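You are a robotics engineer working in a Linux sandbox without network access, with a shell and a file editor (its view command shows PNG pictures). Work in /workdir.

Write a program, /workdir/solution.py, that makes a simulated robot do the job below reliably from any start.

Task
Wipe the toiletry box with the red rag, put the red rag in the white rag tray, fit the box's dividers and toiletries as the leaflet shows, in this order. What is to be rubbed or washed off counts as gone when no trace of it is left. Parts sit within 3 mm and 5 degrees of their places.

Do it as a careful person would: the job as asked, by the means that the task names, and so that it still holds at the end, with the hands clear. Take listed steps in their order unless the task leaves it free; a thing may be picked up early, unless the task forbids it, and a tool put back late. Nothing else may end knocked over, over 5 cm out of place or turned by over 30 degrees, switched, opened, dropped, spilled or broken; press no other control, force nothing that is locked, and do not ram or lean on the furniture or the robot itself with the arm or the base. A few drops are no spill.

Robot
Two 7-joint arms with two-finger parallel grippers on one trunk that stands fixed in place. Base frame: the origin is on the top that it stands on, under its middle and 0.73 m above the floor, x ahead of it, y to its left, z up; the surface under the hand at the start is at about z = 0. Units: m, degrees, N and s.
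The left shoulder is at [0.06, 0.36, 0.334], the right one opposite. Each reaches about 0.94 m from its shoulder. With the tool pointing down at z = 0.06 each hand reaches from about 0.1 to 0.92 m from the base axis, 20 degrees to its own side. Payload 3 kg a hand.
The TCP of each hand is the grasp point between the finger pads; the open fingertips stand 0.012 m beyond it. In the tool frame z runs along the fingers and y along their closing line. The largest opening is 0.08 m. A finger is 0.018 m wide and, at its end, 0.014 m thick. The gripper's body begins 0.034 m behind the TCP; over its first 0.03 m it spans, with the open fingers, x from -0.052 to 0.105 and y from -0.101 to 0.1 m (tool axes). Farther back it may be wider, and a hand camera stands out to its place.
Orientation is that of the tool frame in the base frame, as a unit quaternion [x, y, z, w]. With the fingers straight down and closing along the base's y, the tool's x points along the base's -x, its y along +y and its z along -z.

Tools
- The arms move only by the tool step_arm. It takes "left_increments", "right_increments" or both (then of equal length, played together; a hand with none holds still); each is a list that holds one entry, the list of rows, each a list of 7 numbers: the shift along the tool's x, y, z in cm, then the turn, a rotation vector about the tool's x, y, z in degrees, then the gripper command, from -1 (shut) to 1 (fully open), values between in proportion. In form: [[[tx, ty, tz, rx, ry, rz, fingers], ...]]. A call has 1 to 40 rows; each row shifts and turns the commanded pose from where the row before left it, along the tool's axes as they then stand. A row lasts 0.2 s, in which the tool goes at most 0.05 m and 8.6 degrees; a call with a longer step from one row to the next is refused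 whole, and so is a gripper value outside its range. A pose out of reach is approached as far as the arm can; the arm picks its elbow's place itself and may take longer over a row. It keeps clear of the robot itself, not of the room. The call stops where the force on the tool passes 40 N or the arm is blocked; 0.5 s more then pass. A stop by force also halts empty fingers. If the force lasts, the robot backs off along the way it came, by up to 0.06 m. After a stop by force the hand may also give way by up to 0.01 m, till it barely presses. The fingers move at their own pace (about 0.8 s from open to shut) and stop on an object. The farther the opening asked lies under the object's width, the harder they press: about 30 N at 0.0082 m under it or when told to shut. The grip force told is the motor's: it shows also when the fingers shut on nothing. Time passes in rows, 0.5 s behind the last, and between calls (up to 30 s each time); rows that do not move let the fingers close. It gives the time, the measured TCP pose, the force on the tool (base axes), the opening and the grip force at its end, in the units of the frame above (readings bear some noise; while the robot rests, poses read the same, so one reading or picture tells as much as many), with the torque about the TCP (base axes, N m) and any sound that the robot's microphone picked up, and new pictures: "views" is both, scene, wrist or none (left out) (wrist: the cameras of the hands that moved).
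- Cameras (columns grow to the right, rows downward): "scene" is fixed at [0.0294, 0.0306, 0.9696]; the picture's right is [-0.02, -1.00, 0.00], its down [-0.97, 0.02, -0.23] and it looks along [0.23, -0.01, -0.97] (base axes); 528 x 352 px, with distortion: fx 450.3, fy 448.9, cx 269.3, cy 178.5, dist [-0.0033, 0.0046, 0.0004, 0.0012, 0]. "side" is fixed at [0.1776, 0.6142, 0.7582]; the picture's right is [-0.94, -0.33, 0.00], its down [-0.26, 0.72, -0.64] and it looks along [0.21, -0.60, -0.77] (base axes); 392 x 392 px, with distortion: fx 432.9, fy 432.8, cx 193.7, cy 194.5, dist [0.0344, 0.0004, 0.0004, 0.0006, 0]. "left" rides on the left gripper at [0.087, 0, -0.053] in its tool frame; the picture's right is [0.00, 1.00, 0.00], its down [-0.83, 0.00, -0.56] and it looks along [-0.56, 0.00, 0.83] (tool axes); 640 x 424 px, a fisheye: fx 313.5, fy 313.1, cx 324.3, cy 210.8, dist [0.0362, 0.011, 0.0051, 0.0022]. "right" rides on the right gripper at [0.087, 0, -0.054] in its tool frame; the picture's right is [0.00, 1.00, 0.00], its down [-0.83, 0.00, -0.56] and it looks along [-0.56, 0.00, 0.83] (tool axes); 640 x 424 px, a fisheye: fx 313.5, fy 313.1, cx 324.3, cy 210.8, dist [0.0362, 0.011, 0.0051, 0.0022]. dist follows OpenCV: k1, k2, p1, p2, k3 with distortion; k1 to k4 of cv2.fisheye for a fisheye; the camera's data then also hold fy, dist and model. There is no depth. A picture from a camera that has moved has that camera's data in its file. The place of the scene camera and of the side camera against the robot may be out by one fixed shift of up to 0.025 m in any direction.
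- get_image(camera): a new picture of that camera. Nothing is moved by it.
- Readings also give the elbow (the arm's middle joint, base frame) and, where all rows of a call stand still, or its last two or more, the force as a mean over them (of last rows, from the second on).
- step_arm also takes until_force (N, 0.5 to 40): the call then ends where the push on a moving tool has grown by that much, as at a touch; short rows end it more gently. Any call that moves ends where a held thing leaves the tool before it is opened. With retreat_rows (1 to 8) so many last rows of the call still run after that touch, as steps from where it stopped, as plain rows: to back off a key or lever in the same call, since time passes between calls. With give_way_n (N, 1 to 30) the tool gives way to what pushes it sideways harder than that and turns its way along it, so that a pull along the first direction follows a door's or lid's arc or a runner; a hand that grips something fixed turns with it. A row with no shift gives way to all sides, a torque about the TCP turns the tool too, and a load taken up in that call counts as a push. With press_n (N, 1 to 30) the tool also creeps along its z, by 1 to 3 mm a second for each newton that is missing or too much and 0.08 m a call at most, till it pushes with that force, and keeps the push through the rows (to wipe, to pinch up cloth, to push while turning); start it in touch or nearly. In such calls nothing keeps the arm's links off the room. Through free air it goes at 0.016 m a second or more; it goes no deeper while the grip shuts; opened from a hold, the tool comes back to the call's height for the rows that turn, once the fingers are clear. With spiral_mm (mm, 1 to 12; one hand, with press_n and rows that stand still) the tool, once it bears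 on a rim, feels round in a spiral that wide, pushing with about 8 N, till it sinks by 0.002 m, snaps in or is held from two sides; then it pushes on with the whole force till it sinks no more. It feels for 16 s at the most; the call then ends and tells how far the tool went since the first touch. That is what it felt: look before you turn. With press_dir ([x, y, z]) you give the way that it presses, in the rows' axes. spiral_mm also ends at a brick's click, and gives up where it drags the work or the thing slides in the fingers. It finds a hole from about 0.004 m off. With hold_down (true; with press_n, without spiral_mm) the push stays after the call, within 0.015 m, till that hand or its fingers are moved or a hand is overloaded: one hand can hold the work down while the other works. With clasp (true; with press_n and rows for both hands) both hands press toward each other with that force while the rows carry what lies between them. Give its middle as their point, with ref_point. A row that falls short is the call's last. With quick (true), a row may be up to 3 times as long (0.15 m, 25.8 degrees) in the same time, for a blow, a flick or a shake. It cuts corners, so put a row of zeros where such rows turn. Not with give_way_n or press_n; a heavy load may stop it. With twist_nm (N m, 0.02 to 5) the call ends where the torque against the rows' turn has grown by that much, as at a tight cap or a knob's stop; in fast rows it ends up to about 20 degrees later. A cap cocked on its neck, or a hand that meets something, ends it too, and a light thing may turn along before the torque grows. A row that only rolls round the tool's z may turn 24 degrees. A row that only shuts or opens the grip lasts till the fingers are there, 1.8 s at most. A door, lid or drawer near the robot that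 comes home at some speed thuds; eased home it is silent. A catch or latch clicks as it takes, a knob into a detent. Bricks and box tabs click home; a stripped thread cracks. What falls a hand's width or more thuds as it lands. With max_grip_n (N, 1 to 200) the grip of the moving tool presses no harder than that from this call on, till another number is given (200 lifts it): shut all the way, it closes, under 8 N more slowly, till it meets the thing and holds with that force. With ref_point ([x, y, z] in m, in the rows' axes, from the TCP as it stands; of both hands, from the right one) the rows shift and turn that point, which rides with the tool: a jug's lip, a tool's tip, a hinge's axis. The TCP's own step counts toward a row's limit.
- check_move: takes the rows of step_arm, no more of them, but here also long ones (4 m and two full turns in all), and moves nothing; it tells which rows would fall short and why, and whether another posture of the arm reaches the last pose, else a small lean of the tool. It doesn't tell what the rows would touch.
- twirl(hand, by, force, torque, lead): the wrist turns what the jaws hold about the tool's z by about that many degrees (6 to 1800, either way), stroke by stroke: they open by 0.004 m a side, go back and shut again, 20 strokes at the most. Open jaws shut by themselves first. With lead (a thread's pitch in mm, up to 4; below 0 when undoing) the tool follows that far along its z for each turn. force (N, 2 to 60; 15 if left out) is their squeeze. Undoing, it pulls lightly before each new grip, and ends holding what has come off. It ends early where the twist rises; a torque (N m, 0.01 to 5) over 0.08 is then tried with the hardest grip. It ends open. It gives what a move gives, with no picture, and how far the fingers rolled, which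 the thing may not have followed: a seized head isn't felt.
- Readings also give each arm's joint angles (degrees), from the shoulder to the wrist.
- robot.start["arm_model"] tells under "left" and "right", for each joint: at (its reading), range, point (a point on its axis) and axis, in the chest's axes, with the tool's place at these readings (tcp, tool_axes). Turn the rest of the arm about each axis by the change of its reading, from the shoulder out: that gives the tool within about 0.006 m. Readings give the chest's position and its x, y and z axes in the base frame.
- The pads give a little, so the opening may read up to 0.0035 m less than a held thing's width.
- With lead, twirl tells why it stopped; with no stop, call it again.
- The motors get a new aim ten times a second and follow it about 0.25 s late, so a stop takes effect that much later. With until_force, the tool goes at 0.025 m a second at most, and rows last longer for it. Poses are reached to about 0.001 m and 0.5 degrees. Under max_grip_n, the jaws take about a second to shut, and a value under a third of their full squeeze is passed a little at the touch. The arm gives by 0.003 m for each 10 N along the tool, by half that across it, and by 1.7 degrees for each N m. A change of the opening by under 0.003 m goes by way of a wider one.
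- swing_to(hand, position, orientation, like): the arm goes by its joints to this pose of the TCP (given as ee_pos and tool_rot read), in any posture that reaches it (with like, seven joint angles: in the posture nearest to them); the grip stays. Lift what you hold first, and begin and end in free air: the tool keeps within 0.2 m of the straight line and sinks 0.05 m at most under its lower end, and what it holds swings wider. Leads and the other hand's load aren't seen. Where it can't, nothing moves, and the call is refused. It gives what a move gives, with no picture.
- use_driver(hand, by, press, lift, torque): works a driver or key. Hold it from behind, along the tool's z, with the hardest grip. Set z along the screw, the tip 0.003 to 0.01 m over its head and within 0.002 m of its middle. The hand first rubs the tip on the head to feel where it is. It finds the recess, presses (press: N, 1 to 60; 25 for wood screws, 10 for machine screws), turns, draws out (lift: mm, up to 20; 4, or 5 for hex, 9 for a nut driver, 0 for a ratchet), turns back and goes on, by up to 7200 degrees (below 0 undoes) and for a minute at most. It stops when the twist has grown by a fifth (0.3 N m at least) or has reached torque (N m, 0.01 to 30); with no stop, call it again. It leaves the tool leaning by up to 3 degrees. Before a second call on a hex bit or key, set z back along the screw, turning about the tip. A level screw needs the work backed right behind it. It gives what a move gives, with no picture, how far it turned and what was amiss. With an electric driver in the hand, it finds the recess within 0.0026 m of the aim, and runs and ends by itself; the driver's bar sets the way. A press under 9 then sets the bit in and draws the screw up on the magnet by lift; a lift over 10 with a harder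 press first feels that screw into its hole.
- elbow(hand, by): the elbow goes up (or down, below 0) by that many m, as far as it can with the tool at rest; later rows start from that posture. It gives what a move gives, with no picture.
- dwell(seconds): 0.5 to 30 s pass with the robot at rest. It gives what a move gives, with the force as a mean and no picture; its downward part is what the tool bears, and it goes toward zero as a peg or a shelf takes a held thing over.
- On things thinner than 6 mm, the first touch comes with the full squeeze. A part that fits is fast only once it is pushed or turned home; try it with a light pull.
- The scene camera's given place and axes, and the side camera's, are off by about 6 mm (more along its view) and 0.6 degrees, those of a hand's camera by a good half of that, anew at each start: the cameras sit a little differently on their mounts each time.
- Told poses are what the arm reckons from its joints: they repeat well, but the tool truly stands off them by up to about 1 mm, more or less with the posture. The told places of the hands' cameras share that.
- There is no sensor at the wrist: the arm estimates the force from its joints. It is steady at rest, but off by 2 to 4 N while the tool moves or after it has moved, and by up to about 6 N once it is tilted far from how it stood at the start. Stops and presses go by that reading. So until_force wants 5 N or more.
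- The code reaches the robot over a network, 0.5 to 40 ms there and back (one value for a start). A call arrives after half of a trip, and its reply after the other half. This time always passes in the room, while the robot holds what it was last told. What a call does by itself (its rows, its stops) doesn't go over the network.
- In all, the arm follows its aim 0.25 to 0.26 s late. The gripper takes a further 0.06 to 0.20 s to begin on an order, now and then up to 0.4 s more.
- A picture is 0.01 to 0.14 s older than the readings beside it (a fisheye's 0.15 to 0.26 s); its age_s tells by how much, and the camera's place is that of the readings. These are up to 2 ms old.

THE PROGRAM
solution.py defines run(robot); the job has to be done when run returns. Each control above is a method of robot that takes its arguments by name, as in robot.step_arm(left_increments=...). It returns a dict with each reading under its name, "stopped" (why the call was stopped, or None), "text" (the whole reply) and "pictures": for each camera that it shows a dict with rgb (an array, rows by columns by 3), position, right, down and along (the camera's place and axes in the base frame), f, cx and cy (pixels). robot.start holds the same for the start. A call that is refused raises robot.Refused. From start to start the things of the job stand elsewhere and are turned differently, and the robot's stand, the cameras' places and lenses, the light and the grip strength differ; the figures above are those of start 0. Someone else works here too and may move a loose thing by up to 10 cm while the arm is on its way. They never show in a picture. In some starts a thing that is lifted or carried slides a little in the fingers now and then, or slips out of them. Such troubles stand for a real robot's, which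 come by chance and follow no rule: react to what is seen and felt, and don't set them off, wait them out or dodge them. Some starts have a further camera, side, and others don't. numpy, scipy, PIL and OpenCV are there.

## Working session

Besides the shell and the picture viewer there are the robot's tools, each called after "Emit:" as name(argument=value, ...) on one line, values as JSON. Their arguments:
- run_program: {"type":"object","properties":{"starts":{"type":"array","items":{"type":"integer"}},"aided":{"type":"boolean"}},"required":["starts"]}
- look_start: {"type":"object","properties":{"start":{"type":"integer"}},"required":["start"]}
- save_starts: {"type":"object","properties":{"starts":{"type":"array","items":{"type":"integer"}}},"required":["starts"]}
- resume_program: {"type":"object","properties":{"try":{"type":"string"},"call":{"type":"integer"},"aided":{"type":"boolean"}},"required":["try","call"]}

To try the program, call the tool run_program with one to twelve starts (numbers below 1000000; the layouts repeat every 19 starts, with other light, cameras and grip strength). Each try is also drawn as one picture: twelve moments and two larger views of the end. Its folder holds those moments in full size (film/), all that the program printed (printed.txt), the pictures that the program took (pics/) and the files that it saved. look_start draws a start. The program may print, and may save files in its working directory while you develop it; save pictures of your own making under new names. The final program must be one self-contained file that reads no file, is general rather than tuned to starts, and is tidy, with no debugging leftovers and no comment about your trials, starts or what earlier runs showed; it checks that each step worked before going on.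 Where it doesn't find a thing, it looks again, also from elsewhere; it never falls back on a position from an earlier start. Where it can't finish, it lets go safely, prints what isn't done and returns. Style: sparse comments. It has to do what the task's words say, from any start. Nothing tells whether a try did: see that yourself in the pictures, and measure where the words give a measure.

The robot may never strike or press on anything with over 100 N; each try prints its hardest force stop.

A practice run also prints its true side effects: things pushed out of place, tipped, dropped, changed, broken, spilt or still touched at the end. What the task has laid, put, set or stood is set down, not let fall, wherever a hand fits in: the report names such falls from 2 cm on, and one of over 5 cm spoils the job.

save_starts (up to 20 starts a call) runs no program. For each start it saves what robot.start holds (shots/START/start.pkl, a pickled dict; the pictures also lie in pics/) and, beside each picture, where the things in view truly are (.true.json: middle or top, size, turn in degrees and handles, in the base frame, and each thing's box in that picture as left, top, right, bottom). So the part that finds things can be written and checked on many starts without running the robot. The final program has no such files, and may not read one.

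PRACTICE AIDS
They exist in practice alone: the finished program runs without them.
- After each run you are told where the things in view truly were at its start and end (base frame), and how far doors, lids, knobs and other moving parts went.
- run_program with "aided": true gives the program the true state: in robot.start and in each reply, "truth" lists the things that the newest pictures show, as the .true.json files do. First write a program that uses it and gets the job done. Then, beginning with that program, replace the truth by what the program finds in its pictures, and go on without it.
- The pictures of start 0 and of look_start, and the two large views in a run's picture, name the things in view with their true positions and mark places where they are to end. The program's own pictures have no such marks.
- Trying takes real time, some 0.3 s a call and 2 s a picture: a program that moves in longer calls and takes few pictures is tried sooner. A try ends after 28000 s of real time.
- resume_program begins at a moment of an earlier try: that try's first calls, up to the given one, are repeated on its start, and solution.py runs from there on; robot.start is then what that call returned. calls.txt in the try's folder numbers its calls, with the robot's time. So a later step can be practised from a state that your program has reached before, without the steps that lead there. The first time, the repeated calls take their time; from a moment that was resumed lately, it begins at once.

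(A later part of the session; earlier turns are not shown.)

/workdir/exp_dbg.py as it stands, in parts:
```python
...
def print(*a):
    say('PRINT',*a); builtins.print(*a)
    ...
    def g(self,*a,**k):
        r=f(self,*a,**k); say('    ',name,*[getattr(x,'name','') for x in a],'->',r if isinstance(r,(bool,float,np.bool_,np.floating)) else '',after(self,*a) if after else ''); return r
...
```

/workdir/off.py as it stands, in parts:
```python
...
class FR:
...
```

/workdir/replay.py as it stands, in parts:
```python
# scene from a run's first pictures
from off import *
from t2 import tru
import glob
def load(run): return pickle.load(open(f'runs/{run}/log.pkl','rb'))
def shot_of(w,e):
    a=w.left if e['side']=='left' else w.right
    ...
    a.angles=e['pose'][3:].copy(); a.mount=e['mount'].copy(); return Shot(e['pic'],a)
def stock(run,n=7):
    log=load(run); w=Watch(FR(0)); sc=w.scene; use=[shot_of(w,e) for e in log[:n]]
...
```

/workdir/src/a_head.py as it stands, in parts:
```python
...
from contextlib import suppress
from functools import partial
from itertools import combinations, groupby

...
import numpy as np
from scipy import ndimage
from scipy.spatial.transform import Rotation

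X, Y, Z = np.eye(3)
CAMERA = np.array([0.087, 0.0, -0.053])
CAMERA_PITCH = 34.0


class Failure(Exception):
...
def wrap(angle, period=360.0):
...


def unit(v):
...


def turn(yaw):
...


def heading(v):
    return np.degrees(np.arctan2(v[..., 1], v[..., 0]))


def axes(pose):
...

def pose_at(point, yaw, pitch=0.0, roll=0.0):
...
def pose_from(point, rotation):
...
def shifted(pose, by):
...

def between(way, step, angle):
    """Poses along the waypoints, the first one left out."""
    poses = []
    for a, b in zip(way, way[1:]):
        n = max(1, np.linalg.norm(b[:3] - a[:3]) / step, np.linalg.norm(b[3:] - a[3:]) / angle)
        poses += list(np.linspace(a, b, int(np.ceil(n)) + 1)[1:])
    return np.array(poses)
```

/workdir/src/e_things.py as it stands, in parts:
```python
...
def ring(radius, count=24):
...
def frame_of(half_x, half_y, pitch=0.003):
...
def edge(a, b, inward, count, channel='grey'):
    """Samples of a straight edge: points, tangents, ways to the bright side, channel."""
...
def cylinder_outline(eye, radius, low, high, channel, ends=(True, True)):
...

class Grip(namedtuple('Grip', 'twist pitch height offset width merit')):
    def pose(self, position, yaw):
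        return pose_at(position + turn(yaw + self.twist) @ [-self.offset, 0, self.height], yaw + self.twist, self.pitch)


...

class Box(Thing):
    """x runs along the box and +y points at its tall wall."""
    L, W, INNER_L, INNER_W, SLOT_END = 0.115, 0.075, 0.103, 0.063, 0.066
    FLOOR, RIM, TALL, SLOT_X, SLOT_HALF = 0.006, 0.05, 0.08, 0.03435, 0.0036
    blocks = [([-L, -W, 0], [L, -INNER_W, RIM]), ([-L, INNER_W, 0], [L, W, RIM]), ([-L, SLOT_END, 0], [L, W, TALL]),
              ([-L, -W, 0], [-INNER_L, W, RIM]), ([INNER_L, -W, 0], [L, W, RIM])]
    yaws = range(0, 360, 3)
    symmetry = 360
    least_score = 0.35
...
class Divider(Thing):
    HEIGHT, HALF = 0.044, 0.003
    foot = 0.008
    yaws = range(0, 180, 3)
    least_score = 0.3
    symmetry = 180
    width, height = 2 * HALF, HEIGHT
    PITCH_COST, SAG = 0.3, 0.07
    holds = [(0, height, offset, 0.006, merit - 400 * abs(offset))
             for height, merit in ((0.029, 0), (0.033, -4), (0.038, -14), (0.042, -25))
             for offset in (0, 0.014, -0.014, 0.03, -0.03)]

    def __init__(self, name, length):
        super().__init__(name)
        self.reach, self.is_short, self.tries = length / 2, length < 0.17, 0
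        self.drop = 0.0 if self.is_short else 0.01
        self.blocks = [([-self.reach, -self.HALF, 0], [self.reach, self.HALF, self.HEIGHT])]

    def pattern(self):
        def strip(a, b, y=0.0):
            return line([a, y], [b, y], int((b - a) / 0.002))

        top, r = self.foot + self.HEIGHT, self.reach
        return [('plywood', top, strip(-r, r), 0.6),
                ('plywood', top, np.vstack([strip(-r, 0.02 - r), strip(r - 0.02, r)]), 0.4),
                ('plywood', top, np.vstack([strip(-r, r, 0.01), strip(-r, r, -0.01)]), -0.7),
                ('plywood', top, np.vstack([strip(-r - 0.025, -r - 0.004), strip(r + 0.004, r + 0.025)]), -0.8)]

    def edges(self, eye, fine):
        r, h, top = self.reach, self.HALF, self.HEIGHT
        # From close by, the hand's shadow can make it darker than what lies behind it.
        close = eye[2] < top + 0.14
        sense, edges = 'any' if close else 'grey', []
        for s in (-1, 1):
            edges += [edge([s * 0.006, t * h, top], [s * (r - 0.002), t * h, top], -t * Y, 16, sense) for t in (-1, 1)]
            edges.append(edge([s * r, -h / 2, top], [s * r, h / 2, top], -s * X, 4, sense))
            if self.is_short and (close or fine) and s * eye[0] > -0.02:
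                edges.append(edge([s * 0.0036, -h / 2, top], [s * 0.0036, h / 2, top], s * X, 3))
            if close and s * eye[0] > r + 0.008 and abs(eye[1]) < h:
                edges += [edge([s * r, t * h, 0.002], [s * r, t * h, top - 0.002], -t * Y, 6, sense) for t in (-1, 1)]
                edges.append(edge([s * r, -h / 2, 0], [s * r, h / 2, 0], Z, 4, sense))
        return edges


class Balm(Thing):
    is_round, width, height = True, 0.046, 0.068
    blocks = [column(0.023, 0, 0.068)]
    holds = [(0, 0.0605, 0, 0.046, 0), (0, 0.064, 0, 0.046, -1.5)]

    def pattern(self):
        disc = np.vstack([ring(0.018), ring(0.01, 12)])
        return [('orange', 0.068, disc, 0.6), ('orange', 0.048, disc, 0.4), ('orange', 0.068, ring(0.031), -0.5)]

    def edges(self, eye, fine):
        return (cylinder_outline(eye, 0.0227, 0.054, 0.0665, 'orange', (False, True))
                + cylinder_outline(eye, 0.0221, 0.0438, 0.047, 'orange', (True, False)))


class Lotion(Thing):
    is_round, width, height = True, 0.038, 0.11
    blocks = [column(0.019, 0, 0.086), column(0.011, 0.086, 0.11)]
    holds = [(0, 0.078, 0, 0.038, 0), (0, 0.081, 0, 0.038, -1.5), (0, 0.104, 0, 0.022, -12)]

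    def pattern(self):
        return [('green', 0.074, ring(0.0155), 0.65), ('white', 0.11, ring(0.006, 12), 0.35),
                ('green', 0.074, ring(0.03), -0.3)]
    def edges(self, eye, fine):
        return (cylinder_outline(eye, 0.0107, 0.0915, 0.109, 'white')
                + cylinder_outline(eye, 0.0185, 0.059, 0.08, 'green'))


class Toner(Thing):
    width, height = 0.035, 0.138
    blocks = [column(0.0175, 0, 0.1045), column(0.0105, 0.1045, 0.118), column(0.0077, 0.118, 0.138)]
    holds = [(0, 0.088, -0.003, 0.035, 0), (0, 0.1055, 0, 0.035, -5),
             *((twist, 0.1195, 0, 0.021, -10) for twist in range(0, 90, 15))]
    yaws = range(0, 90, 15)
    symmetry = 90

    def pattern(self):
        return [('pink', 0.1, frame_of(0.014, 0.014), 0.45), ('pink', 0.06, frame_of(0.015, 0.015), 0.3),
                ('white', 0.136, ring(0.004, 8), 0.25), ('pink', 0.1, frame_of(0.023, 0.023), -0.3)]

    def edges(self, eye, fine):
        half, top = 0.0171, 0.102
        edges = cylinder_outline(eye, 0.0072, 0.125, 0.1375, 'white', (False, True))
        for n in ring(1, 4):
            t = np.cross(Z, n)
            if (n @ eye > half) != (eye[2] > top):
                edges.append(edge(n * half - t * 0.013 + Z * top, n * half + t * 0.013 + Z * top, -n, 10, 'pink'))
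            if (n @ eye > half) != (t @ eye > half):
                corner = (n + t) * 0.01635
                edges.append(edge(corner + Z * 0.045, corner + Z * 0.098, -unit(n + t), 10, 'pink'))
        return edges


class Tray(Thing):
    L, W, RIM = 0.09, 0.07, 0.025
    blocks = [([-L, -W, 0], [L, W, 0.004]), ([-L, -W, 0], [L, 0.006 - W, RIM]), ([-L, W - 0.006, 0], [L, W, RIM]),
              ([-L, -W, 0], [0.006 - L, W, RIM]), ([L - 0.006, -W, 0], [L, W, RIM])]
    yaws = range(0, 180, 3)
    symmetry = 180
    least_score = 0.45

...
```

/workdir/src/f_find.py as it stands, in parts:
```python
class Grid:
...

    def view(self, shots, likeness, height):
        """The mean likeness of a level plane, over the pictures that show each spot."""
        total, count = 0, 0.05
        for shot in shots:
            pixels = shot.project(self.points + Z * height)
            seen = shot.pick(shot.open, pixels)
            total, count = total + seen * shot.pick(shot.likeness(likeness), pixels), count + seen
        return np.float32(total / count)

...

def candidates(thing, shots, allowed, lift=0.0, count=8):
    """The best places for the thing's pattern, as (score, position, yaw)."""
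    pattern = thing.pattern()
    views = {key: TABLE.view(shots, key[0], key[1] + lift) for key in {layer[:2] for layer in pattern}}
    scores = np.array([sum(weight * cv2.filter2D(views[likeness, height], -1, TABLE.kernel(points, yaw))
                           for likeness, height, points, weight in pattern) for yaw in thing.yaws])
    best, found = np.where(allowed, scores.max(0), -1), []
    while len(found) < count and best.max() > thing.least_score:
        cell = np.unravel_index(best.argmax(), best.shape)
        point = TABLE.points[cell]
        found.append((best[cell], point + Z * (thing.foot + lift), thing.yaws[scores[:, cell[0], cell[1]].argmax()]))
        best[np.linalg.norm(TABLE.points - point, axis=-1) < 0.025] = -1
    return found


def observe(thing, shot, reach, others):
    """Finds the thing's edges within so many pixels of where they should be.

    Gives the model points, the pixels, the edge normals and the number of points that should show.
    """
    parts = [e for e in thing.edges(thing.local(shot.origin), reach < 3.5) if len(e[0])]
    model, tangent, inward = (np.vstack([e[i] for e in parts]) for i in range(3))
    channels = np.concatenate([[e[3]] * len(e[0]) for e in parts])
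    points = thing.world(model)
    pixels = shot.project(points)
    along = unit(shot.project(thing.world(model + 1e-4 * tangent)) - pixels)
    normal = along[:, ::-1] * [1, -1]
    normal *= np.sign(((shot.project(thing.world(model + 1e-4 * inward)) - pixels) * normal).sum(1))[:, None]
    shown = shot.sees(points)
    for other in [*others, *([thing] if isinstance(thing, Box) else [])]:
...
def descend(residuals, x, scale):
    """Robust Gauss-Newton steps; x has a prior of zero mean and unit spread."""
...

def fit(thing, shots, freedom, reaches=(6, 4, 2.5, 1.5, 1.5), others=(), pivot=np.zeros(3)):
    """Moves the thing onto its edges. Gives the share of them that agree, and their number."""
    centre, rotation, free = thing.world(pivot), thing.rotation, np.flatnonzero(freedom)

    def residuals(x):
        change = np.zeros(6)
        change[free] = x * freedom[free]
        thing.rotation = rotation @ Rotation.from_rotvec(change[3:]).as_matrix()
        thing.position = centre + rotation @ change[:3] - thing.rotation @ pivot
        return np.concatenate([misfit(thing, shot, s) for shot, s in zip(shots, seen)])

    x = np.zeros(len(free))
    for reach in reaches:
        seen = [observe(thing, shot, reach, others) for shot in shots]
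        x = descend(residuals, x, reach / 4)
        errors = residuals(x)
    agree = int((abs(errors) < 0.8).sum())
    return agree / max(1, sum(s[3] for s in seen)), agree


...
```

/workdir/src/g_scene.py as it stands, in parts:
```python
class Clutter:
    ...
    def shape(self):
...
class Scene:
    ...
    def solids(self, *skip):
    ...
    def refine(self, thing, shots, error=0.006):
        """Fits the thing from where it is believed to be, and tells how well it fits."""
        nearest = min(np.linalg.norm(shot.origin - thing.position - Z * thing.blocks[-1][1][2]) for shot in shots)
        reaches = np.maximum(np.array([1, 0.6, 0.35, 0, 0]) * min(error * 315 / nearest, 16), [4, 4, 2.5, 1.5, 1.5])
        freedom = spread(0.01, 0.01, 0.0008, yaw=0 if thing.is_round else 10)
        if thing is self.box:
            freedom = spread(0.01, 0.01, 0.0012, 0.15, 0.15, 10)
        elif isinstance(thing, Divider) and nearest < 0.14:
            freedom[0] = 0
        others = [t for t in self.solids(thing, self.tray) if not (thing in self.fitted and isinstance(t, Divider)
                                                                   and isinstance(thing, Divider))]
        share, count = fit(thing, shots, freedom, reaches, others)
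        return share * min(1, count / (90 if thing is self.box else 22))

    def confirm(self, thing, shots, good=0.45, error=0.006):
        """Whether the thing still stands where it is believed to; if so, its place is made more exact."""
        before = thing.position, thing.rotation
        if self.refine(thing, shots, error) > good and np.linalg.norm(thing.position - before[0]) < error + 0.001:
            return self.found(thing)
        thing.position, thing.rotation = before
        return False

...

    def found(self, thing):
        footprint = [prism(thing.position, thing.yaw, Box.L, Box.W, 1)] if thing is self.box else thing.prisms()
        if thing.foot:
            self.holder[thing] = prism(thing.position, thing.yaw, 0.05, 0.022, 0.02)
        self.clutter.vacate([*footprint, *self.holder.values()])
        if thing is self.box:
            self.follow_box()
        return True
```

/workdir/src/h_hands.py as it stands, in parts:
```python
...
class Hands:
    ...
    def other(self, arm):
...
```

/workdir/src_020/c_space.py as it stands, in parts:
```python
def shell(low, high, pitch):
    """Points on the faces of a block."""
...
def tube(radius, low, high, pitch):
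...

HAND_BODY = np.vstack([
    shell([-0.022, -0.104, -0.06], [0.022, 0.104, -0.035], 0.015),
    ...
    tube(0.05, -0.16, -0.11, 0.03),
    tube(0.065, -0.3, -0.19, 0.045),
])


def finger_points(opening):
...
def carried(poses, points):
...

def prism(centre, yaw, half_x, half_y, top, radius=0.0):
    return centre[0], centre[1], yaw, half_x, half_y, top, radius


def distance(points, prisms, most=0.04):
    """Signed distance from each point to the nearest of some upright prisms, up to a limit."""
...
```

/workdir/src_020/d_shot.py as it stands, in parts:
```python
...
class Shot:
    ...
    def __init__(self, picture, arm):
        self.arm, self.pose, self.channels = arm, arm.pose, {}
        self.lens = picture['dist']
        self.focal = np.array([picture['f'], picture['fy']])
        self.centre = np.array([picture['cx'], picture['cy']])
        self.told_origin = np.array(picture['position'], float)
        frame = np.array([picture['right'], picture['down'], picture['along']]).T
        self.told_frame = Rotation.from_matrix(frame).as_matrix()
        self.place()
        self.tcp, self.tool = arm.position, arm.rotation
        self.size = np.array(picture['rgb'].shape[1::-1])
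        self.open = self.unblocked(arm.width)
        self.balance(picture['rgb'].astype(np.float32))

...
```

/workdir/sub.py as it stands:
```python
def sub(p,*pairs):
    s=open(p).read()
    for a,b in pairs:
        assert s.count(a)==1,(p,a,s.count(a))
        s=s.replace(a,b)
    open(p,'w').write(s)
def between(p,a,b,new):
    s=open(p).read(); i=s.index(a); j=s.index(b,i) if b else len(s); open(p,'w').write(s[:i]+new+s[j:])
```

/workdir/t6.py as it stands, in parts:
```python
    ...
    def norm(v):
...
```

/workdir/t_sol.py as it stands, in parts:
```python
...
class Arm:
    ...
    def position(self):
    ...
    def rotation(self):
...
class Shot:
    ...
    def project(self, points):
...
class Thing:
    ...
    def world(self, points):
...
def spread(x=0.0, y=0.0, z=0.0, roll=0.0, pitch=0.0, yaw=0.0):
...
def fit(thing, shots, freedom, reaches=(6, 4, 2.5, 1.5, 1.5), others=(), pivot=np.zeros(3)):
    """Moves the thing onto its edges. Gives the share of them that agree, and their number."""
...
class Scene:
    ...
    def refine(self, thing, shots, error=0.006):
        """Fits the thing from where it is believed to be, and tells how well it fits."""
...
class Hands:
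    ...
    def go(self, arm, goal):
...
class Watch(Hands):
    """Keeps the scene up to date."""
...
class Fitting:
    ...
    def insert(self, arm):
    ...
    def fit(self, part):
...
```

View /workdir/v/m.png

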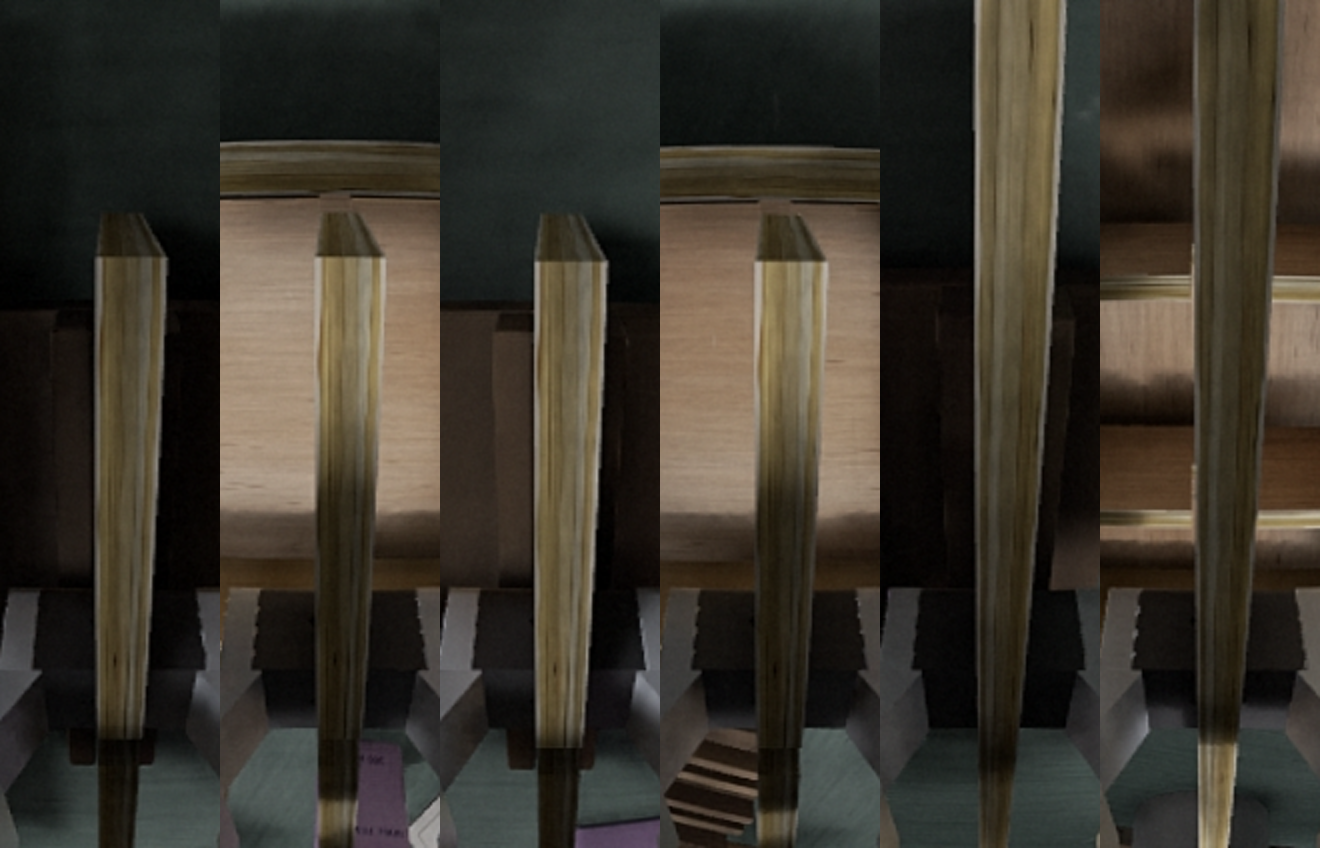

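```bash
cd /workdir; python3 - <<'E'
import pickle,glob,numpy as np
np.set_printoptions(suppress=True,precision=2,linewidth=200)
log=pickle.load(open('runs/021_start24/log.pkl','rb')); p=log[13]['pic']; print({k:v for k,v in p.items() if k!='rgb'},log[13]['pos'])
for run in sorted(glob.glob('runs/021*'))[:8]:
    log=pickle.load(open(run+'/log.pkl','rb'))
    for side in ('left','right'):
        es=[e for e in log if e['side']==side]
        A=np.vstack([np.hstack([np.eye(3),e['rot']]) for e in es]); b=np.concatenate([np.array(e['pic']['position'])-e['pos'] for e in es])
        x=np.linalg.lstsq(A,b,rcond=None)[0]; print(run[5:],side,len(es),x*1e3,'rms',(np.std(A@x-b)*1e3).round(2))
E
```

```text
{'position': array([0.41, 0.37, 0.3 ]), 'right': array([ 0.5 ,  0.86, -0.  ]), 'down': array([ 0.86, -0.5 , -0.  ]), 'along': array([-0., -0., -1.]), 'f': 313.5, 'cx': 324.3, 'cy': 210.8, 'fy': 313.1, 'dist': array([0.04, 0.01, 0.01, 0.  ]), 'model': 'fisheye', 'age_s': 0.183} [0.44 0.35 0.21]
021_start19 left 24 [ -0.98  -0.87  -1.65  86.79  -0.03 -53.76] rms 0.16
021_start19 right 10 [  0.16  -0.85  -0.13  86.44  -0.03 -53.29] rms 0.16
021_start2 left 13 [ -0.52   1.3   -1.5   86.55   0.05 -53.53] rms 0.16
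021_start2 right 89 [ -1.05   0.07  -0.51  86.54   0.   -53.44] rms 0.17
021_start22 left 36 [  1.03  -0.82  -1.18  86.45  -0.04 -53.27] rms 0.13
021_start22 right 28 [  0.89   0.38  -0.54  86.57   0.01 -53.54] rms 0.16
021_start23 left 22 [  0.02   1.21  -0.46  86.04   0.11 -52.78] rms 0.14
021_start23 right 53 [ -0.75   0.4   -0.44  86.63   0.04 -53.4 ] rms 0.18
021_start24 left 37 [  0.74   1.23  -1.59  86.61   0.03 -53.45] rms 0.16
021_start24 right 11 [ -0.54   0.91  17.12  76.69  -0.   -38.84] rms 0.17
021_start25 left 19 [ -1.19  -0.61  -6.92  89.65  -0.01 -58.05] rms 0.16
021_start25 right 36 [  0.05  -0.96  -0.59  86.56  -0.04 -53.54] rms 0.18
021_start27 left 59 [  0.48  -1.52  -1.77  86.65   0.   -53.54] rms 0.16
021_start27 right 18 [  1.15  -0.22   2.46  84.84  -0.04 -50.98] rms 0.16
021_start29 left 31 [  0.23  -1.42  -1.6   86.6   -0.   -53.51] rms 0.16
021_start29 right 31 [  1.02  -0.3   -0.59  86.58   0.   -53.52] rms 0.15
```

```bash
cd /workdir; python3 - <<'E'
from sub import *
sub('src/a_head.py',("CAMERA = np.array([0.087, 0.0, -0.053])","CAMERA = np.array([0.0866, 0.0, -0.0535])"))
sub('src/d_shot.py',("        self.told_origin = np.array(picture['position'], float)\n","        # Reckoned from the TCP, so that what is seen agrees with where the fingers go.\n        self.told_origin = arm.position + arm.rotation @ CAMERA\n"))
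E
cat > t9.py <<'E'
from replay import *
rows=[]; runs=sorted(glob.glob('runs/021_*'))[int(sys.argv[1])::2]
for run in runs:
    w,log,ok=stock(run[5:]); sc=w.scene; names={t.name:t for t in sc.parts}; mounts={a.side:a.mount.copy() for a in w.arms}
    for e in log: e['mount']=mounts[e['side']]
    for i,e in enumerate(log):
        if not (e['tag'].startswith('grasp') and e['load'] and 'divider' in e['load']): continue
        nxt=[x for x in log[i+1:i+3] if x['tag'].startswith('sight<bring')]
        if len(nxt)<2: continue
        p=names[e['load']]; out=[]
        for x in (e,nxt[1]):
            sh=shot_of(w,x); p.position,p.rotation=x['belief'][p.name]; p0=p.position.copy(); y0=p.yaw; r0=p.rotation
            q=fit(p,[sh],spread(0,.003,.0004,0,0,.5),(14,8,4,2.5,1.5))
            out+=[(p.position-p0)@sh.tool[:,1]*1e3,wrap(p.yaw-y0),q[0]]
        x=nxt[1]; box=sc.box; box.position,box.rotation=x['belief'][box.name]; sc.refine(box,[sh],.004); q=sc.refine(box,[sh],.0015)
        tb=[t for t in x['truth'] if t['name']=='toiletry box'][0]
        td=min([t for t in x['truth'] if t['name'] in p.name],key=lambda t:np.linalg.norm(np.array(t['centre'])-p0))
        eb=(cen:=box.world(Z*.04)-tb['centre'])@sh.tool[:,1]*1e3; ed=(p0+r0[:,2]*.022-td['centre'])@sh.tool[:,1]*1e3
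        rows.append([*out,eb,ed,q]); print(run[5:],i,e['side'][0],np.round(rows[-1],2),flush=True)
r=np.array(rows)
for k in (0,3): print(np.polyfit(r[:,k],r[:,6]-r[:,7],1),np.std(r[:,6]-r[:,7]),np.std(r[:,6]-r[:,7]-r[:,k]))
E
python3 t9.py 0 > /tmp/a.txt & sleep 2; python3 t9.py 1 > /tmp/b.txt; wait; cat /tmp/a.txt /tmp/b.txt | cut -c1-100
```

```text
021_start19 15 l [ 0.25  0.24  0.48  0.25  0.15  0.36 -0.37 -0.16  0.93]
021_start19 21 l [ 0.07 -0.17  0.59 -0.24 -0.27  0.42 -0.26 -0.8   0.82]
021_start22 16 l [-0.14  0.14  0.88 -0.21 -0.08  0.72  0.19  0.25  0.86]
021_start22 22 l [ 0.24  0.07  0.87 -0.05 -0.03  0.83  0.33 -0.    0.82]
021_start22 31 l [0.49 0.1  1.   0.4  0.08 0.89 0.   0.01 0.85]
021_start24 18 l [ 0.01 -0.1   0.92 -0.08 -0.17  0.64 -0.29  0.14  0.9 ]
021_start24 24 l [0.06 0.08 0.72 0.22 0.03 0.61 0.14 0.3  0.85]
021_start24 30 l [ 0.02 -0.08  1.   -0.32 -0.21  0.5   0.02  0.11  0.42]
021_start27 36 l [ 0.72  0.14  0.5   0.38 -0.08  0.58 -0.19 -0.03  0.88]
021_start27 42 l [ 0.17 -0.09  0.53  0.49  0.13  0.61  0.49  0.44  0.84]
021_start27 48 l [ 0.39 -0.03  1.    0.42  0.05  1.    0.11 -0.61  0.44]
021_start30 15 l [ 0.36 -0.16  0.44  0.36 -0.15  0.35  0.32 -0.31  0.86]
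021_start30 21 l [ 0.07 -0.17  0.69  0.17 -0.18  0.74  1.15  0.75  0.86]
021_start30 27 l [ 0.24  0.01  1.    0.31  0.06  0.88 -1.49 -0.47  0.48]
021_start4 15 r [ 1.81 -0.28  0.47  2.05 -0.02  0.17  1.1   0.1   0.8 ]
021_start4 23 r [ 1.43 -0.28  0.72  1.51 -0.34  0.38  1.95  0.6   0.85]
021_start4 29 r [ 1.67 -0.31  0.5   2.   -0.19  0.49  1.46  0.32  0.84]
021_start4 35 r [ 1.48 -0.39  1.    1.69 -0.06  0.74  0.75 -0.11  0.74]
[ 0.684 -0.082] 0.5940983882303874 0.4636156812238296
[ 0.549 -0.012] 0.5940983882303874 0.5477717689164513
021_start2 15 r [ 0.18 -0.08  0.81  0.07 -0.09  0.81  0.94  0.03  0.79]
021_start2 21 r [ 0.57  0.05  0.67  0.55 -0.    0.79  0.46  0.04  0.8 ]
021_start2 27 r [ 0.21  0.1   0.62  0.27 -0.06  0.81  0.7   0.67  0.77]
021_start2 33 l [-0.35  0.09  1.   -0.25  0.19  0.89  0.82  0.41  0.57]
021_start23 15 r [ 1.58 -0.05  0.81  1.7   0.09  0.5   0.77 -0.05  0.89]
021_start23 21 r [1.58 0.06 0.5  1.86 0.3  0.27 1.6  0.35 0.87]
021_start23 27 r [ 1.32 -0.08  0.78  1.54 -0.35  0.43  1.44 -0.36  0.87]
021_start23 33 r [ 1.7  -0.06  1.    1.63 -0.08  0.68  1.08 -0.11  0.85]
021_start25 15 r [0.58 0.04 0.8  0.74 0.33 0.56 0.82 0.4  0.98]
021_start25 21 r [-0.15 -0.28  0.89 -0.18 -0.31  0.57  0.41  0.8   0.96]
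021_start25 27 r [ 0.37 -0.15  1.    0.34 -0.12  1.    0.64 -0.35  0.81]
021_start29 15 l [ 0.16 -0.01  0.58  0.2   0.18  0.57  0.28  0.34  0.89]
021_start29 21 r [ 1.58  0.02  0.59  1.54 -0.57  0.26  1.16 -0.67  0.89]
021_start29 27 r [ 1.45 -0.15  0.79  1.53 -0.07  0.6   0.38  0.03  0.39]
021_start35 15 l [-0.56 -0.37  0.53 -0.19 -0.02  0.43 -0.84 -0.16  0.92]
021_start35 21 r [ 0.48 -0.1   0.88  0.9   0.26  0.53 -0.04 -0.42  0.85]
021_start35 27 l [-0.05  0.06  1.   -0.15 -0.01  0.56 -0.73 -0.8   0.72]
021_start5 15 l [-0.2  -0.3   0.59 -0.45 -0.5   0.35  0.03  0.61  0.88]
021_start5 21 l [-0.38 -0.32  0.7  -0.05  0.09  0.27  0.29  0.33  0.82]
021_start5 27 l [-0.19  0.02  1.   -0.33 -0.06  1.    0.64  0.88  0.69]
[0.749 0.076] 0.705606515083508 0.46938915520184066
[0.703 0.05 ] 0.705606515083508 0.5030859774494925
```

```bash
cd /workdir; cp -r src src_021; python3 - <<'E'
from sub import *
# ---- head
sub('src/a_head.py',('''def between(way, step, angle):''','''def backed(pose, by):
    return shifted(pose, -by * axes(pose)[..., 2])


def moved(poses, before, after):
    """The poses that keep to a thing as it goes from one position and rotation to another."""
    change = after[1] @ before[1].T
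    return pose_from(after[0] + (poses[..., :3] - before[0]) @ change.T, change @ axes(poses))


def between(way, step, angle):'''),
('''CAMERA_PITCH = 34.0
''','''CAMERA_PITCH = 34.0
OWN_FRAME = np.zeros(3), np.eye(3)
'''),
('''def heading(v):''','''def tilt(axis, angle):
    return Rotation.from_euler(axis, angle, degrees=True).as_matrix()


def heading(v):'''))

# ---- space
sub('src/c_space.py',('HAND_BODY = np.vstack([','HAND_PARTS = ['),('''    tube(0.065, -0.3, -0.19, 0.045),
])
''','''    tube(0.065, -0.3, -0.19, 0.045),
]
HAND_BODY = np.vstack(HAND_PARTS)
'''),
('''def prism(centre''','''def hand_gap(pose, opening, other_poses, other_opening):
    """How near one hand comes to the other one at each of its poses."""
    points = carried(other_poses, np.vstack([HAND_BODY, finger_points(other_opening)]))
    points = (points - pose[:3]) @ axes(pose)
    return np.min([np.maximum(part.min(0) - points, points - part.max(0)).max(-1).min(-1)
                   for part in (*HAND_PARTS, *np.split(finger_points(opening), 2))], 0)


def prism(centre'''))

# ---- things
between('src/e_things.py','class Grip(','class Box(','''def block_outline(eye, low, high, channel, margin=0.003):
    ends, edges = np.array([low, high]), []
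    for along, a, b in ((0, 1, 2), (1, 2, 0), (2, 0, 1)):
        for i, j in product((0, 1), repeat=2):
            corner, inward = np.zeros(3), np.zeros(3)
            corner[[a, b]], inward[[a, b]] = (ends[i, a], ends[j, b]), (1 - 2 * i, 1 - 2 * j)
            facing = (eye - corner) * inward < 0
            first, last = (corner + np.eye(3)[along] * (ends[k, along] + margin * (1 - 2 * k)) for k in (0, 1))
            if facing[a] != facing[b]:
                edges.append(edge(first, last, unit(inward), int(2.4 * np.sqrt(1000 * (last - first).max())), channel))
    return edges


def hoops(radius, *heights):
    return np.vstack([ring(radius, 6) + Z * height for height in heights])


def column(half, low, high):
    return [-half, -half, low], [half, half, high]


# The pose is the hand's, in the frame of the thing.
Grip = namedtuple('Grip', 'pose width merit')


class Thing:
    """A rigid thing with its origin under its middle.

    Blocks are (low corner, high corner); holds are (twist, height, offset toward the camera, width, merit).
    """
    PITCHES, PITCH_COST = (0, 10, -10, 20, -20, 32, 44, 58, 72), 0.08
    # How far it may come to hang lower if it slides in the fingers.
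    SAG = 0.035
    is_round = False
    foot = drop = 0.0
    yaws = [0]
    least_score = 0.5
    symmetry = 15
    # Turns about its middle that its colours do not tell apart.
    lookalikes = [np.eye(3)]

    def __init__(self, name):
        self.name, self.position, self.rotation = name, None, np.eye(3)

    def put(self, position, yaw=0.0):
        self.position, self.rotation = np.array(position, float), turn(yaw)

    @property
    def place(self):
        return self.position, self.rotation

    @property
    def yaw(self):
        return heading(self.rotation[:, 0])

    @property
    def upright(self):
        return self.rotation[2, 2] > 0.995

    @property
    def middle(self):
        return Z * self.blocks[-1][1][2] / 2

    @property
    def top(self):
        return self.world(self.surface)[:, 2].max()

    @cached_property
    def surface(self):
        if self.is_round:
            return np.vstack([tube(high[0], low[2], high[2], 0.01) for low, high in self.blocks])
        return np.vstack([shell(low, high, 0.01) for low, high in self.blocks])

    def world(self, points):
        return self.position + np.asarray(points) @ self.rotation.T

    def local(self, points):
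        return (points - self.position) @ self.rotation

    def prisms(self):
        if not self.upright:
            centre, (a, b), yaw = cv2.minAreaRect(np.float32(self.world(self.surface)[:, :2]))
            return [prism(centre, yaw, a / 2, b / 2, self.top)]
        parts = []
        for low, high in np.array(self.blocks):
            half, top = (high - low) / 2, self.position[2] + high[2]
            size = (0, 0, top, half[0]) if self.is_round else (half[0], half[1], top)
            parts.append(prism(self.world((low + high) / 2), self.yaw, *size))
        return parts

    def with_room(self, grips):
        """Those of the grips that keep the hand's body off the thing."""
        return [g for g in grips if solid_gap((self.surface - g.pose[:3]) @ axes(g.pose), HAND_PARTS).min() > 0.001]

    @cached_property
    def grips(self):
        """The ways to take it where it stands."""
        own = [prism([0, 0], 0, *((0, 0, high[2], high[0]) if self.is_round else high)) for _, high in self.blocks]
        grips = [Grip(pose_at(turn(twist) @ [-offset, 0, height], twist, pitch), width,
                      merit - self.PITCH_COST * abs(pitch - 8) - 0.6 * max(pitch - 44, 0))
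                 for twist, height, offset, width, merit in self.holds for pitch in self.PITCHES]
        return [g for g in grips if distance(carried(g.pose, HAND_BODY), own).min() > 0.0015]

    @cached_property
    def odd_grips(self):
        """The ways to take it from any side."""
        pitches = 0, 20, 32, 40, 48, 65, 90, 110, 130, 155, 180
        return self.with_room([Grip(pose_at(Z * height, 0, pitch), self.width, -60 * abs(height - 0.55 * self.height))
                               for height in np.linspace(0.014, self.holds[0][1], 6)
                               for pitch in {wrap(s * p) for s in (1, -1) for p in pitches}])

    def turned(self, poses):
        """The poses, each in all the turns about the upright axis that leave the thing's shape the same."""
        return np.stack([moved(poses, OWN_FRAME, (0 * Z, turn(k))) for k in range(0, 360, self.symmetry)], 1)

    def hides(self, points, eye):
        blocks, start = np.array(self.blocks), self.local(points)[:, None]
        ray = self.local(eye) - start
        ray = np.where(abs(ray) < 1e-9, 1e-9, ray)
        a, b = (blocks[:, 0] + 2e-4 - start) / ray, (blocks[:, 1] - 2e-4 - start) / ray
        enter, leave = np.minimum(a, b).max(-1), np.maximum(a, b).min(-1)
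        return ((enter < leave) & (leave > 0) & (enter < 1)).any(1)


''')
sub('src/c_space.py',('''def hand_gap(pose, opening, other_poses, other_opening):
    """How near one hand comes to the other one at each of its poses."""
    points = carried(other_poses, np.vstack([HAND_BODY, finger_points(other_opening)]))
    points = (points - pose[:3]) @ axes(pose)
    return np.min([np.maximum(part.min(0) - points, points - part.max(0)).max(-1).min(-1)
                   for part in (*HAND_PARTS, *np.split(finger_points(opening), 2))], 0)
''','''def solid_gap(points, parts):
    """How far at least each point is from the blocks that bound the parts."""
    return np.min([np.maximum(part.min(0) - points, points - part.max(0)).max(-1) for part in parts], 0)


def hand_gap(pose, opening, other_pose, other_opening):
    """How near a hand comes to the other one, as that draws back along its fingers."""
    points = carried(backed(other_pose, np.array([[0], [0.02], [0.045], [0.08]])) if False else
                     np.array([backed(other_pose, by) for by in (0, 0.02, 0.045, 0.08)]),
                     np.vstack([HAND_BODY, finger_points(other_opening)]))
    return solid_gap((points - pose[:3]) @ axes(pose), [*HAND_PARTS, *np.split(finger_points(opening), 2)]).min()
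'''))
sub('src/c_space.py',('''    points = carried(backed(other_pose, np.array([[0], [0.02], [0.045], [0.08]])) if False else
                     np.array([backed(other_pose, by) for by in (0, 0.02, 0.045, 0.08)]),
                     np.vstack([HAND_BODY, finger_points(other_opening)]))
''','''    way = np.array([backed(other_pose, by) for by in (0, 0.02, 0.045, 0.08)])
    points = carried(way, np.vstack([HAND_BODY, finger_points(other_opening)]))
'''))
sub('src/a_head.py',('from functools import partial','from functools import cached_property, partial'),('combinations, groupby','combinations, groupby, product'))
sub('src/e_things.py',
('''    PITCH_COST, SAG = 0.3, 0.07
''','''    PITCHES, PITCH_COST, SAG = Thing.PITCHES[:7], 0.3, 0.07
    lookalikes = [np.eye(3), tilt('x', 180)]
'''),
('''        self.blocks = [([-self.reach, -self.HALF, 0], [self.reach, self.HALF, self.HEIGHT])]
''','''        self.blocks = [([-self.reach, -self.HALF, 0], [self.reach, self.HALF, self.HEIGHT])]
        self.notches = [(0, 0.033)] if self.is_short else [(-Box.SLOT_X, 0.011), (Box.SLOT_X, 0.011)]

    @cached_property
    def odd_grips(self):
        grips = []
        for x in np.linspace(-1, 1, 9) * (self.reach - 0.011):
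            grips += [Grip(pose_at([x, 0, height], 0, pitch), self.width, -150 * abs(x))
                      for height in (0.012, 0.032) for pitch in (0, 25, -25, 45, 135, 180, 205)]
            # By its long edges, with the very fingertips if it lies flat.
            grips += [Grip(pose_at([x, side * back, self.HEIGHT / 2], twist, 0, -90 * side), self.HEIGHT, merit)
                      for side in (-1, 1) for twist, back, merit in ((0, 0.004, 2), (0, 0.0095, 0), (0, 0.0115, -8),
                                                                     (20, 0.012, -6), (-20, 0.012, -6))]
        return self.with_room(grips)

    def colours(self):
        def face(points):
            return np.insert(points, 1, 0, 1) + self.middle

        return [('plywood', face(frame_of(self.reach - 0.006, 0.015, 0.018)), 1),
                ('plywood', face(frame_of(self.reach + 0.007, 0.03, 0.02)), -0.7),
                ('plywood', face(frame_of(self.reach + 0.012, 0.01, 1)), -0.3)]

    def outline(self, eye):
        y = self.HALF * np.sign(eye[1])
        return block_outline(eye, *self.blocks[0], 'grey') + [
            edge([x + s * 0.0036, y, z - 0.008], [x + s * 0.0036, y, z + 0.008], s * X, 8)
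            for x, z in self.notches for s in (-1, 1)]
'''),
('''    holds = [(0, 0.0605, 0, 0.046, 0), (0, 0.064, 0, 0.046, -1.5)]
''','''    holds = [(0, 0.0605, 0, 0.046, 0), (0, 0.064, 0, 0.046, -1.5)]
    lookalikes = [np.eye(3), tilt('x', 180)]
'''),
('''                + cylinder_outline(eye, 0.0221, 0.0438, 0.047, 'orange', (True, False)))
''','''                + cylinder_outline(eye, 0.0221, 0.0438, 0.047, 'orange', (True, False)))

    def colours(self):
        return [('orange', hoops(0.013, 0.05, 0.062), 0.8), ('orange', hoops(0.013, 0.004), 0.3),
                ('orange', hoops(0.008, 0.025), -0.3), ('orange', hoops(0.035, 0.056), -0.3),
                ('orange', hoops(0.008, -0.012, 0.08), -0.3)]

    def outline(self, eye):
        return self.edges(eye, True) + cylinder_outline(eye, 0.0221, 0.001, 0.0095, 'orange')
'''),
('''                + cylinder_outline(eye, 0.0185, 0.059, 0.08, 'green'))
''','''                + cylinder_outline(eye, 0.0185, 0.059, 0.08, 'green'))

    def colours(self):
        return [('green', hoops(0.01, 0.066, 0.08), 0.6), ('green', hoops(0.01, 0.007), 0.35),
                ('white', hoops(0.008, 0.028, 0.044), 0.15), ('white', hoops(0.003, 0.102), 0.15),
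                ('green', hoops(0.03, 0.007, 0.072), -0.3), ('green', hoops(0.006, -0.012, 0.036, 0.106), -0.4)]

    def outline(self, eye):
        return (self.edges(eye, True) + cylinder_outline(eye, 0.0185, 0.001, 0.0145, 'green')
                + cylinder_outline(eye, 0.0187, 0.018, 0.054, 'white', (False, False)))
'''),
('''    holds = [(0, 0.088, -0.003, 0.035, 0), (0, 0.1055, 0, 0.035, -5),
''','''    holds = [(0, 0.088, -0.003, 0.035, 0), (0, 0.1055, 0, 0.035, -5),
             *((twist, 0.088, 0, 0.035, -22) for twist in (-28, -15, 15, 28)),
'''),
('''    symmetry = 90
''','''    symmetry = 90
    lookalikes = [turn(0), turn(30), turn(60)]
'''),
('''                edges.append(edge(corner + Z * 0.045, corner + Z * 0.098, -unit(n + t), 10, 'pink'))
        return edges
''','''                edges.append(edge(corner + Z * 0.045, corner + Z * 0.098, -unit(n + t), 10, 'pink'))
        return edges

    def colours(self):
        return [('pink', hoops(0.01, 0.008, 0.038, 0.066, 0.096), 0.9), ('white', hoops(0.003, 0.113, 0.13), 0.25),
                ('pink', hoops(0.032, 0.02, 0.085), -0.3), ('pink', hoops(0.006, -0.013, 0.122), -0.3)]

    def outline(self, eye):
        return (block_outline(eye, *column(0.0166, 0.0008, 0.1035), 'pink', 0.004)
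                + cylinder_outline(eye, 0.0072, 0.125, 0.1375, 'white', (False, True)))
'''))
E
grep -n "surface()\|grips()\|\.place(\|\.place\b" src/*.py
```

```text
src/d_shot.py:34:        self.place()
src/f_find.py:133:            shot.place(value * play)
src/f_find.py:139:        shot.place()
src/g_scene.py:92:        points = thing.world(thing.surface())
src/h_hands.py:49:            points = (arm.load.world(arm.load.surface()) - arm.position) @ arm.rotation
src/k_move.py:31:            for width, grips in groupby(part.grips(), lambda grip: grip.width):
src/l_fit.py:37:                if watch.lower(arm, shifted(pose_for(arm, *self.place(part)), Z * 0.085 + aside)) > 0.004:
src/l_fit.py:50:        position, rotation = self.place(part)
src/l_fit.py:112:        position, part.rotation = self.place(part)
src/l_fit.py:124:        position, rotation = self.place(part)
src/l_fit.py:152:            position, rotation = self.place(part)
src/l_fit.py:175:        pose = pose_for(arm, *self.place(part))
```

```bash
cd /workdir; sed -i 's/surface()/surface/' src/g_scene.py src/h_hands.py; python3 - <<'E'
from sub import *
sub('src/f_find.py',
('''    def view(self, shots, likeness, height):
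        """The mean likeness of a level plane, over the pictures that show each spot."""
        total, count = 0, 0.05
        for shot in shots:
            pixels = shot.project(self.points + Z * height)
''','''    def view(self, shots, likeness, heights):
        """The mean likeness of one level plane or several, over the pictures that show each spot."""
        total, count = 0, 0.05
        for shot in shots:
            pixels = shot.project(self.points + Z * np.array(heights)[..., None, None, None])
'''),
('def candidates(thing, shots, allowed, lift=0.0, count=8):','def candidates(thing, shots, allowed, count=8):'),
('TABLE.view(shots, key[0], key[1] + lift) for key','TABLE.view(shots, *key) for key'),
('point + Z * (thing.foot + lift)','point + Z * thing.foot'),
('''def observe(thing''','''def tumbles(thing, shots, centre, reach, count=5):
    """The best places for the thing's colours in any attitude, by a random search that narrows."""
    pitch, layers, random = 0.004, thing.colours(), np.random.default_rng(0)
    grid = Grid(centre[:2] - reach, centre[:2] + reach, pitch)
    heights = np.arange(0, 0.15, pitch)
    volumes = {name: np.moveaxis(grid.view(shots, name, heights), 0, 2) for name in {layer[0] for layer in layers}}
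    corner, rim = grid.points[0, 0], thing.surface[np.isin(thing.surface[:, 2], np.array(thing.blocks)[:, :, 2])]
    rim = rim[ConvexHull(rim).vertices] - thing.middle

    def best(middles, rotations, number):
        middles[:, 2] = np.maximum(middles[:, 2], -(rotations[:, 2] @ rim.T).min(1))
        score = -0.6 * (middles[:, 2] + (rotations[:, 2] @ rim.T).min(1))
        for name, points, weight in layers:
            cells = (middles[:, None] - corner + (points - thing.middle) @ rotations.transpose(0, 2, 1)) / pitch
            flat = np.ravel_multi_index(np.moveaxis(np.int32(cells + 0.5), -1, 0), volumes[name].shape, 'clip')
            score += weight * volumes[name].flat[flat].mean(1)
        order = np.argsort(-score)
        # Only the best few of each neighbourhood go on.
        order = order[np.unique(np.int32(middles[order] / [0.012, 0.012, 0.02]), axis=0, return_index=True)[1]]
        order = order[np.argsort(-score[order])[:number]]
        return middles[order], rotations[order], score[order]

    def shaken(rotations, angles):
        return Rotation.from_rotvec(random.normal(size=(len(rotations), 3)) * angles, degrees=True).as_matrix() @ rotations

    seeds = corner + pitch * np.argwhere(volumes[layers[0][0]] > 0.55)
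    if not len(seeds):
        return []
    n = min(300000, 200 * len(seeds))
    rotations = shaken(np.tile(tilt('x', 90), (n, 1, 1)), random.choice([0, 0, 10, 25, 70], (n, 1)))
    rotations = tilt('z', random.uniform(0, 360, (n, 1))) @ rotations
    middles = random.choice(seeds, n) - rotations @ (layers[0][1].mean(0) - thing.middle)
    middles, rotations, scores = best(middles, rotations, 120)
    for scale in (1, 1, 0.7, 0.5, 0.3, 0.2):
        sizes = np.tile(np.linspace(0, scale, 120), len(middles))[:, None]
        middles = middles.repeat(120, 0) + random.normal(size=(len(sizes), 3)) * 0.008 * sizes
        middles, rotations, scores = best(middles, shaken(rotations.repeat(120, 0), 12 * sizes), 120)
    found = []
    for middle, rotation, score in zip(middles, rotations, scores):
        if score > 0.3 and all(np.linalg.norm(middle - other[1]) > 0.025 for other in found):
            found.append((score, middle, rotation))
    return found[:count]


def observe(thing'''),
('''    parts = [e for e in thing.edges(thing.local(shot.origin), reach < 3.5) if len(e[0])]
''','''    eye = thing.local(shot.origin)
    parts = [e for e in (thing.outline(eye) if tumbled else thing.edges(eye, reach < 3.5)) if len(e[0])]
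'''),
('def observe(thing, shot, reach, others):','def observe(thing, shot, reach, others, tumbled=False):'),
('''def fit(thing, shots, freedom, reaches=(6, 4, 2.5, 1.5, 1.5), others=(), pivot=np.zeros(3)):
    """Moves the thing onto its edges. Gives the share of them that agree, and their number."""
    centre, rotation, free = thing.world(pivot), thing.rotation, np.flatnonzero(freedom)
''','''def fit(thing, shots, freedom, reaches, others=(), tumbled=False):
    """Moves the thing onto its edges. Gives the share of them that agree, and their number."""
    pivot, level = thing.middle * tumbled, turn(thing.yaw)
    centre, rotation, free = thing.world(pivot), thing.rotation, np.flatnonzero(freedom)
'''),
('''        thing.rotation = rotation @ Rotation.from_rotvec(change[3:]).as_matrix()
        thing.position = centre + rotation @ change[:3] - thing.rotation @ pivot
''','''        thing.rotation = Rotation.from_rotvec(level @ change[3:]).as_matrix() @ rotation
        thing.position = centre + level @ change[:3] - thing.rotation @ pivot
'''),
('seen = [observe(thing, shot, reach, others) for shot in shots]\n        x = descend(residuals, x, reach / 4)\n        errors','seen = [observe(thing, shot, reach, others, tumbled) for shot in shots]\n        x = descend(residuals, x, reach / 4)\n        errors'),
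)
sub('src/a_head.py',('from scipy import ndimage\n','from scipy import ndimage\nfrom scipy.spatial import ConvexHull\n'))
sub('src/g_scene.py',
('''        freedom = spread(0.01, 0.01, 0.0008, yaw=0 if thing.is_round else 10)
        if thing is self.box:
''','''        freedom = spread(0.01, 0.01, 0.0008, yaw=0 if thing.is_round else 10)
        if not thing.upright:
            freedom[5] = 0.15
        elif thing is self.box:
'''),
('share, count = fit(thing, shots, freedom, reaches, others)','share, count = fit(thing, shots, freedom, reaches, others, not thing.upright)'),
('''        before = thing.position, thing.rotation
        if self.refine(thing, shots, error)''','''        before = thing.place
        if self.refine(thing, shots, error)'''),
('''        before = thing.position, thing.rotation
        good = 0.55''','''        before = thing.place
        good = 0.55'''),
('''    def found(self, thing):
''','''    def locate_fallen(self, part, shots, centre):
        """Finds a part in any attitude, from views that lie apart."""
        before, ranked = part.place, []
        others = self.solids(part, self.tray)
        for score, middle, rotation in tumbles(part, shots, centre, 0.2):
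            if any(np.linalg.norm(t.world(t.middle) - middle) < 0.015 for t in others if type(t) is type(part)):
                continue
            for change in part.lookalikes:
                part.position, part.rotation = middle - rotation @ change @ part.middle, rotation @ change
                for reaches in ((9, 7, 5, 4), (4, 2.5, 1.5, 1.5)):
                    share, count = fit(part, shots, spread(0.01, 0.01, 0.01, 15, 15, 15), reaches, others, True)
                lowest = part.world(part.surface)[:, 2].min()
                if share > 0.45 and count > 40 and lowest > -0.006:
                    ranked.append((score + 2 * share, part.position - Z * lowest * (lowest < 0.003), part.rotation))
        part.position, part.rotation = max(ranked, key=lambda r: r[0])[1:] if ranked else before
        if part.upright:
            part.put(part.world(part.middle) - part.middle, part.yaw)
        return bool(ranked) and self.found(part)

    def found(self, thing):
'''))
E
cat > t11.py <<'E'
from replay import *
def draw(sh,part):
    im=np.uint8(np.clip(sh.rgb,0,255))[:,:,::-1].copy(); k=3; im=cv2.resize(im,None,fx=k,fy=k,interpolation=cv2.INTER_CUBIC)
    for e in part.outline(part.local(sh.origin)):
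        for p in sh.project(part.world(e[0])): cv2.circle(im,tuple(np.int32((p+.5)*k)),1,(0,0,255),-1)
    c=np.int32(np.clip(sh.project(part.world(part.middle))*k,220,np.array(im.shape[1::-1])-220)); return im[c[1]-220:c[1]+220,c[0]-220:c[0]+220]
if __name__=='__main__':
    ims=[]
    for run,name,i in (('021_start19','long divider',28),('021_start24','lotion bottle',42)):
        log=load(run); w=Watch(FR(0)); sc=w.scene; shots=[shot_of(w,e) for e in log[i:i+3]]
        for t in (sc.box,*sc.parts):
            if t.name in log[i]['belief']: t.position,t.rotation=log[i]['belief'][t.name]
        part=[p for p in sc.parts if p.name==name][0]; part.foot=0; c=log[i]['pos']*[1,1,0]
        t=time.time(); print([(round(s,2),m) for s,m,r in tumbles(part,shots,c,.2)],time.time()-t)
        t=time.time(); print(sc.locate_fallen(part,shots,c),part.world(part.middle),np.degrees(np.arccos(part.rotation[2,2])),time.time()-t,[x for x in log[i]['truth'] if x['name']==name])
        print([fit(part,[s],spread(1e-5),(1.5,),(),True) for s in shots])
        ims.append(np.hstack([draw(s,part) for s in shots]))
    cv2.imwrite('v/m.png',np.vstack(ims))
E
cp src/k_move.py /tmp/k; python3 t11.py
```

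```text
[(np.float64(0.84), array([ 0.264, -0.235,  0.026])), (np.float64(0.74), array([ 0.257, -0.219,  0.072])), (np.float64(0.71), array([ 0.289, -0.234,  0.046])), (np.float64(0.68), array([ 0.297, -0.225,  0.078])), (np.float64(0.65), array([ 0.277, -0.218,  0.094]))] 2.106189250946045
True [ 0.27  -0.243  0.011] 110.19052805278751 2.178297758102417 [{'name': 'long divider', 'centre': [0.271, -0.242, 0.008], 'size': [0.211, 0.006, 0.044], 'yaw': -7.0, 'tilt': 104, 'foot_top_z': [0.0, 0.017]}]
[(np.float64(0.8671875), 111), (np.float64(0.8067226890756303), 96), (np.float64(0.7109375), 91)]
[(np.float64(1.17), array([ 0.537, -0.207,  0.038])), (np.float64(1.1), array([ 0.529, -0.2  ,  0.061])), (np.float64(1.03), array([ 0.504, -0.195,  0.046])), (np.float64(1.01), array([ 0.516, -0.191,  0.021])), (np.float64(0.99), array([ 0.522, -0.198,  0.088]))] 1.9879839420318604
True [ 0.537 -0.212  0.022] 95.11613435129716 2.305992603302002 [{'name': 'lotion bottle', 'centre': [0.535, -0.21, 0.019], 'size': [0.038, 0.038, 0.11], 'yaw': 61.0, 'tilt': 90, 'foot_top_z': [-0.007, 0.045]}]
[(np.float64(0.4772727272727273), 84), (np.float64(0.6363636363636364), 112), (np.float64(0.38636363636363635), 68)]
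```

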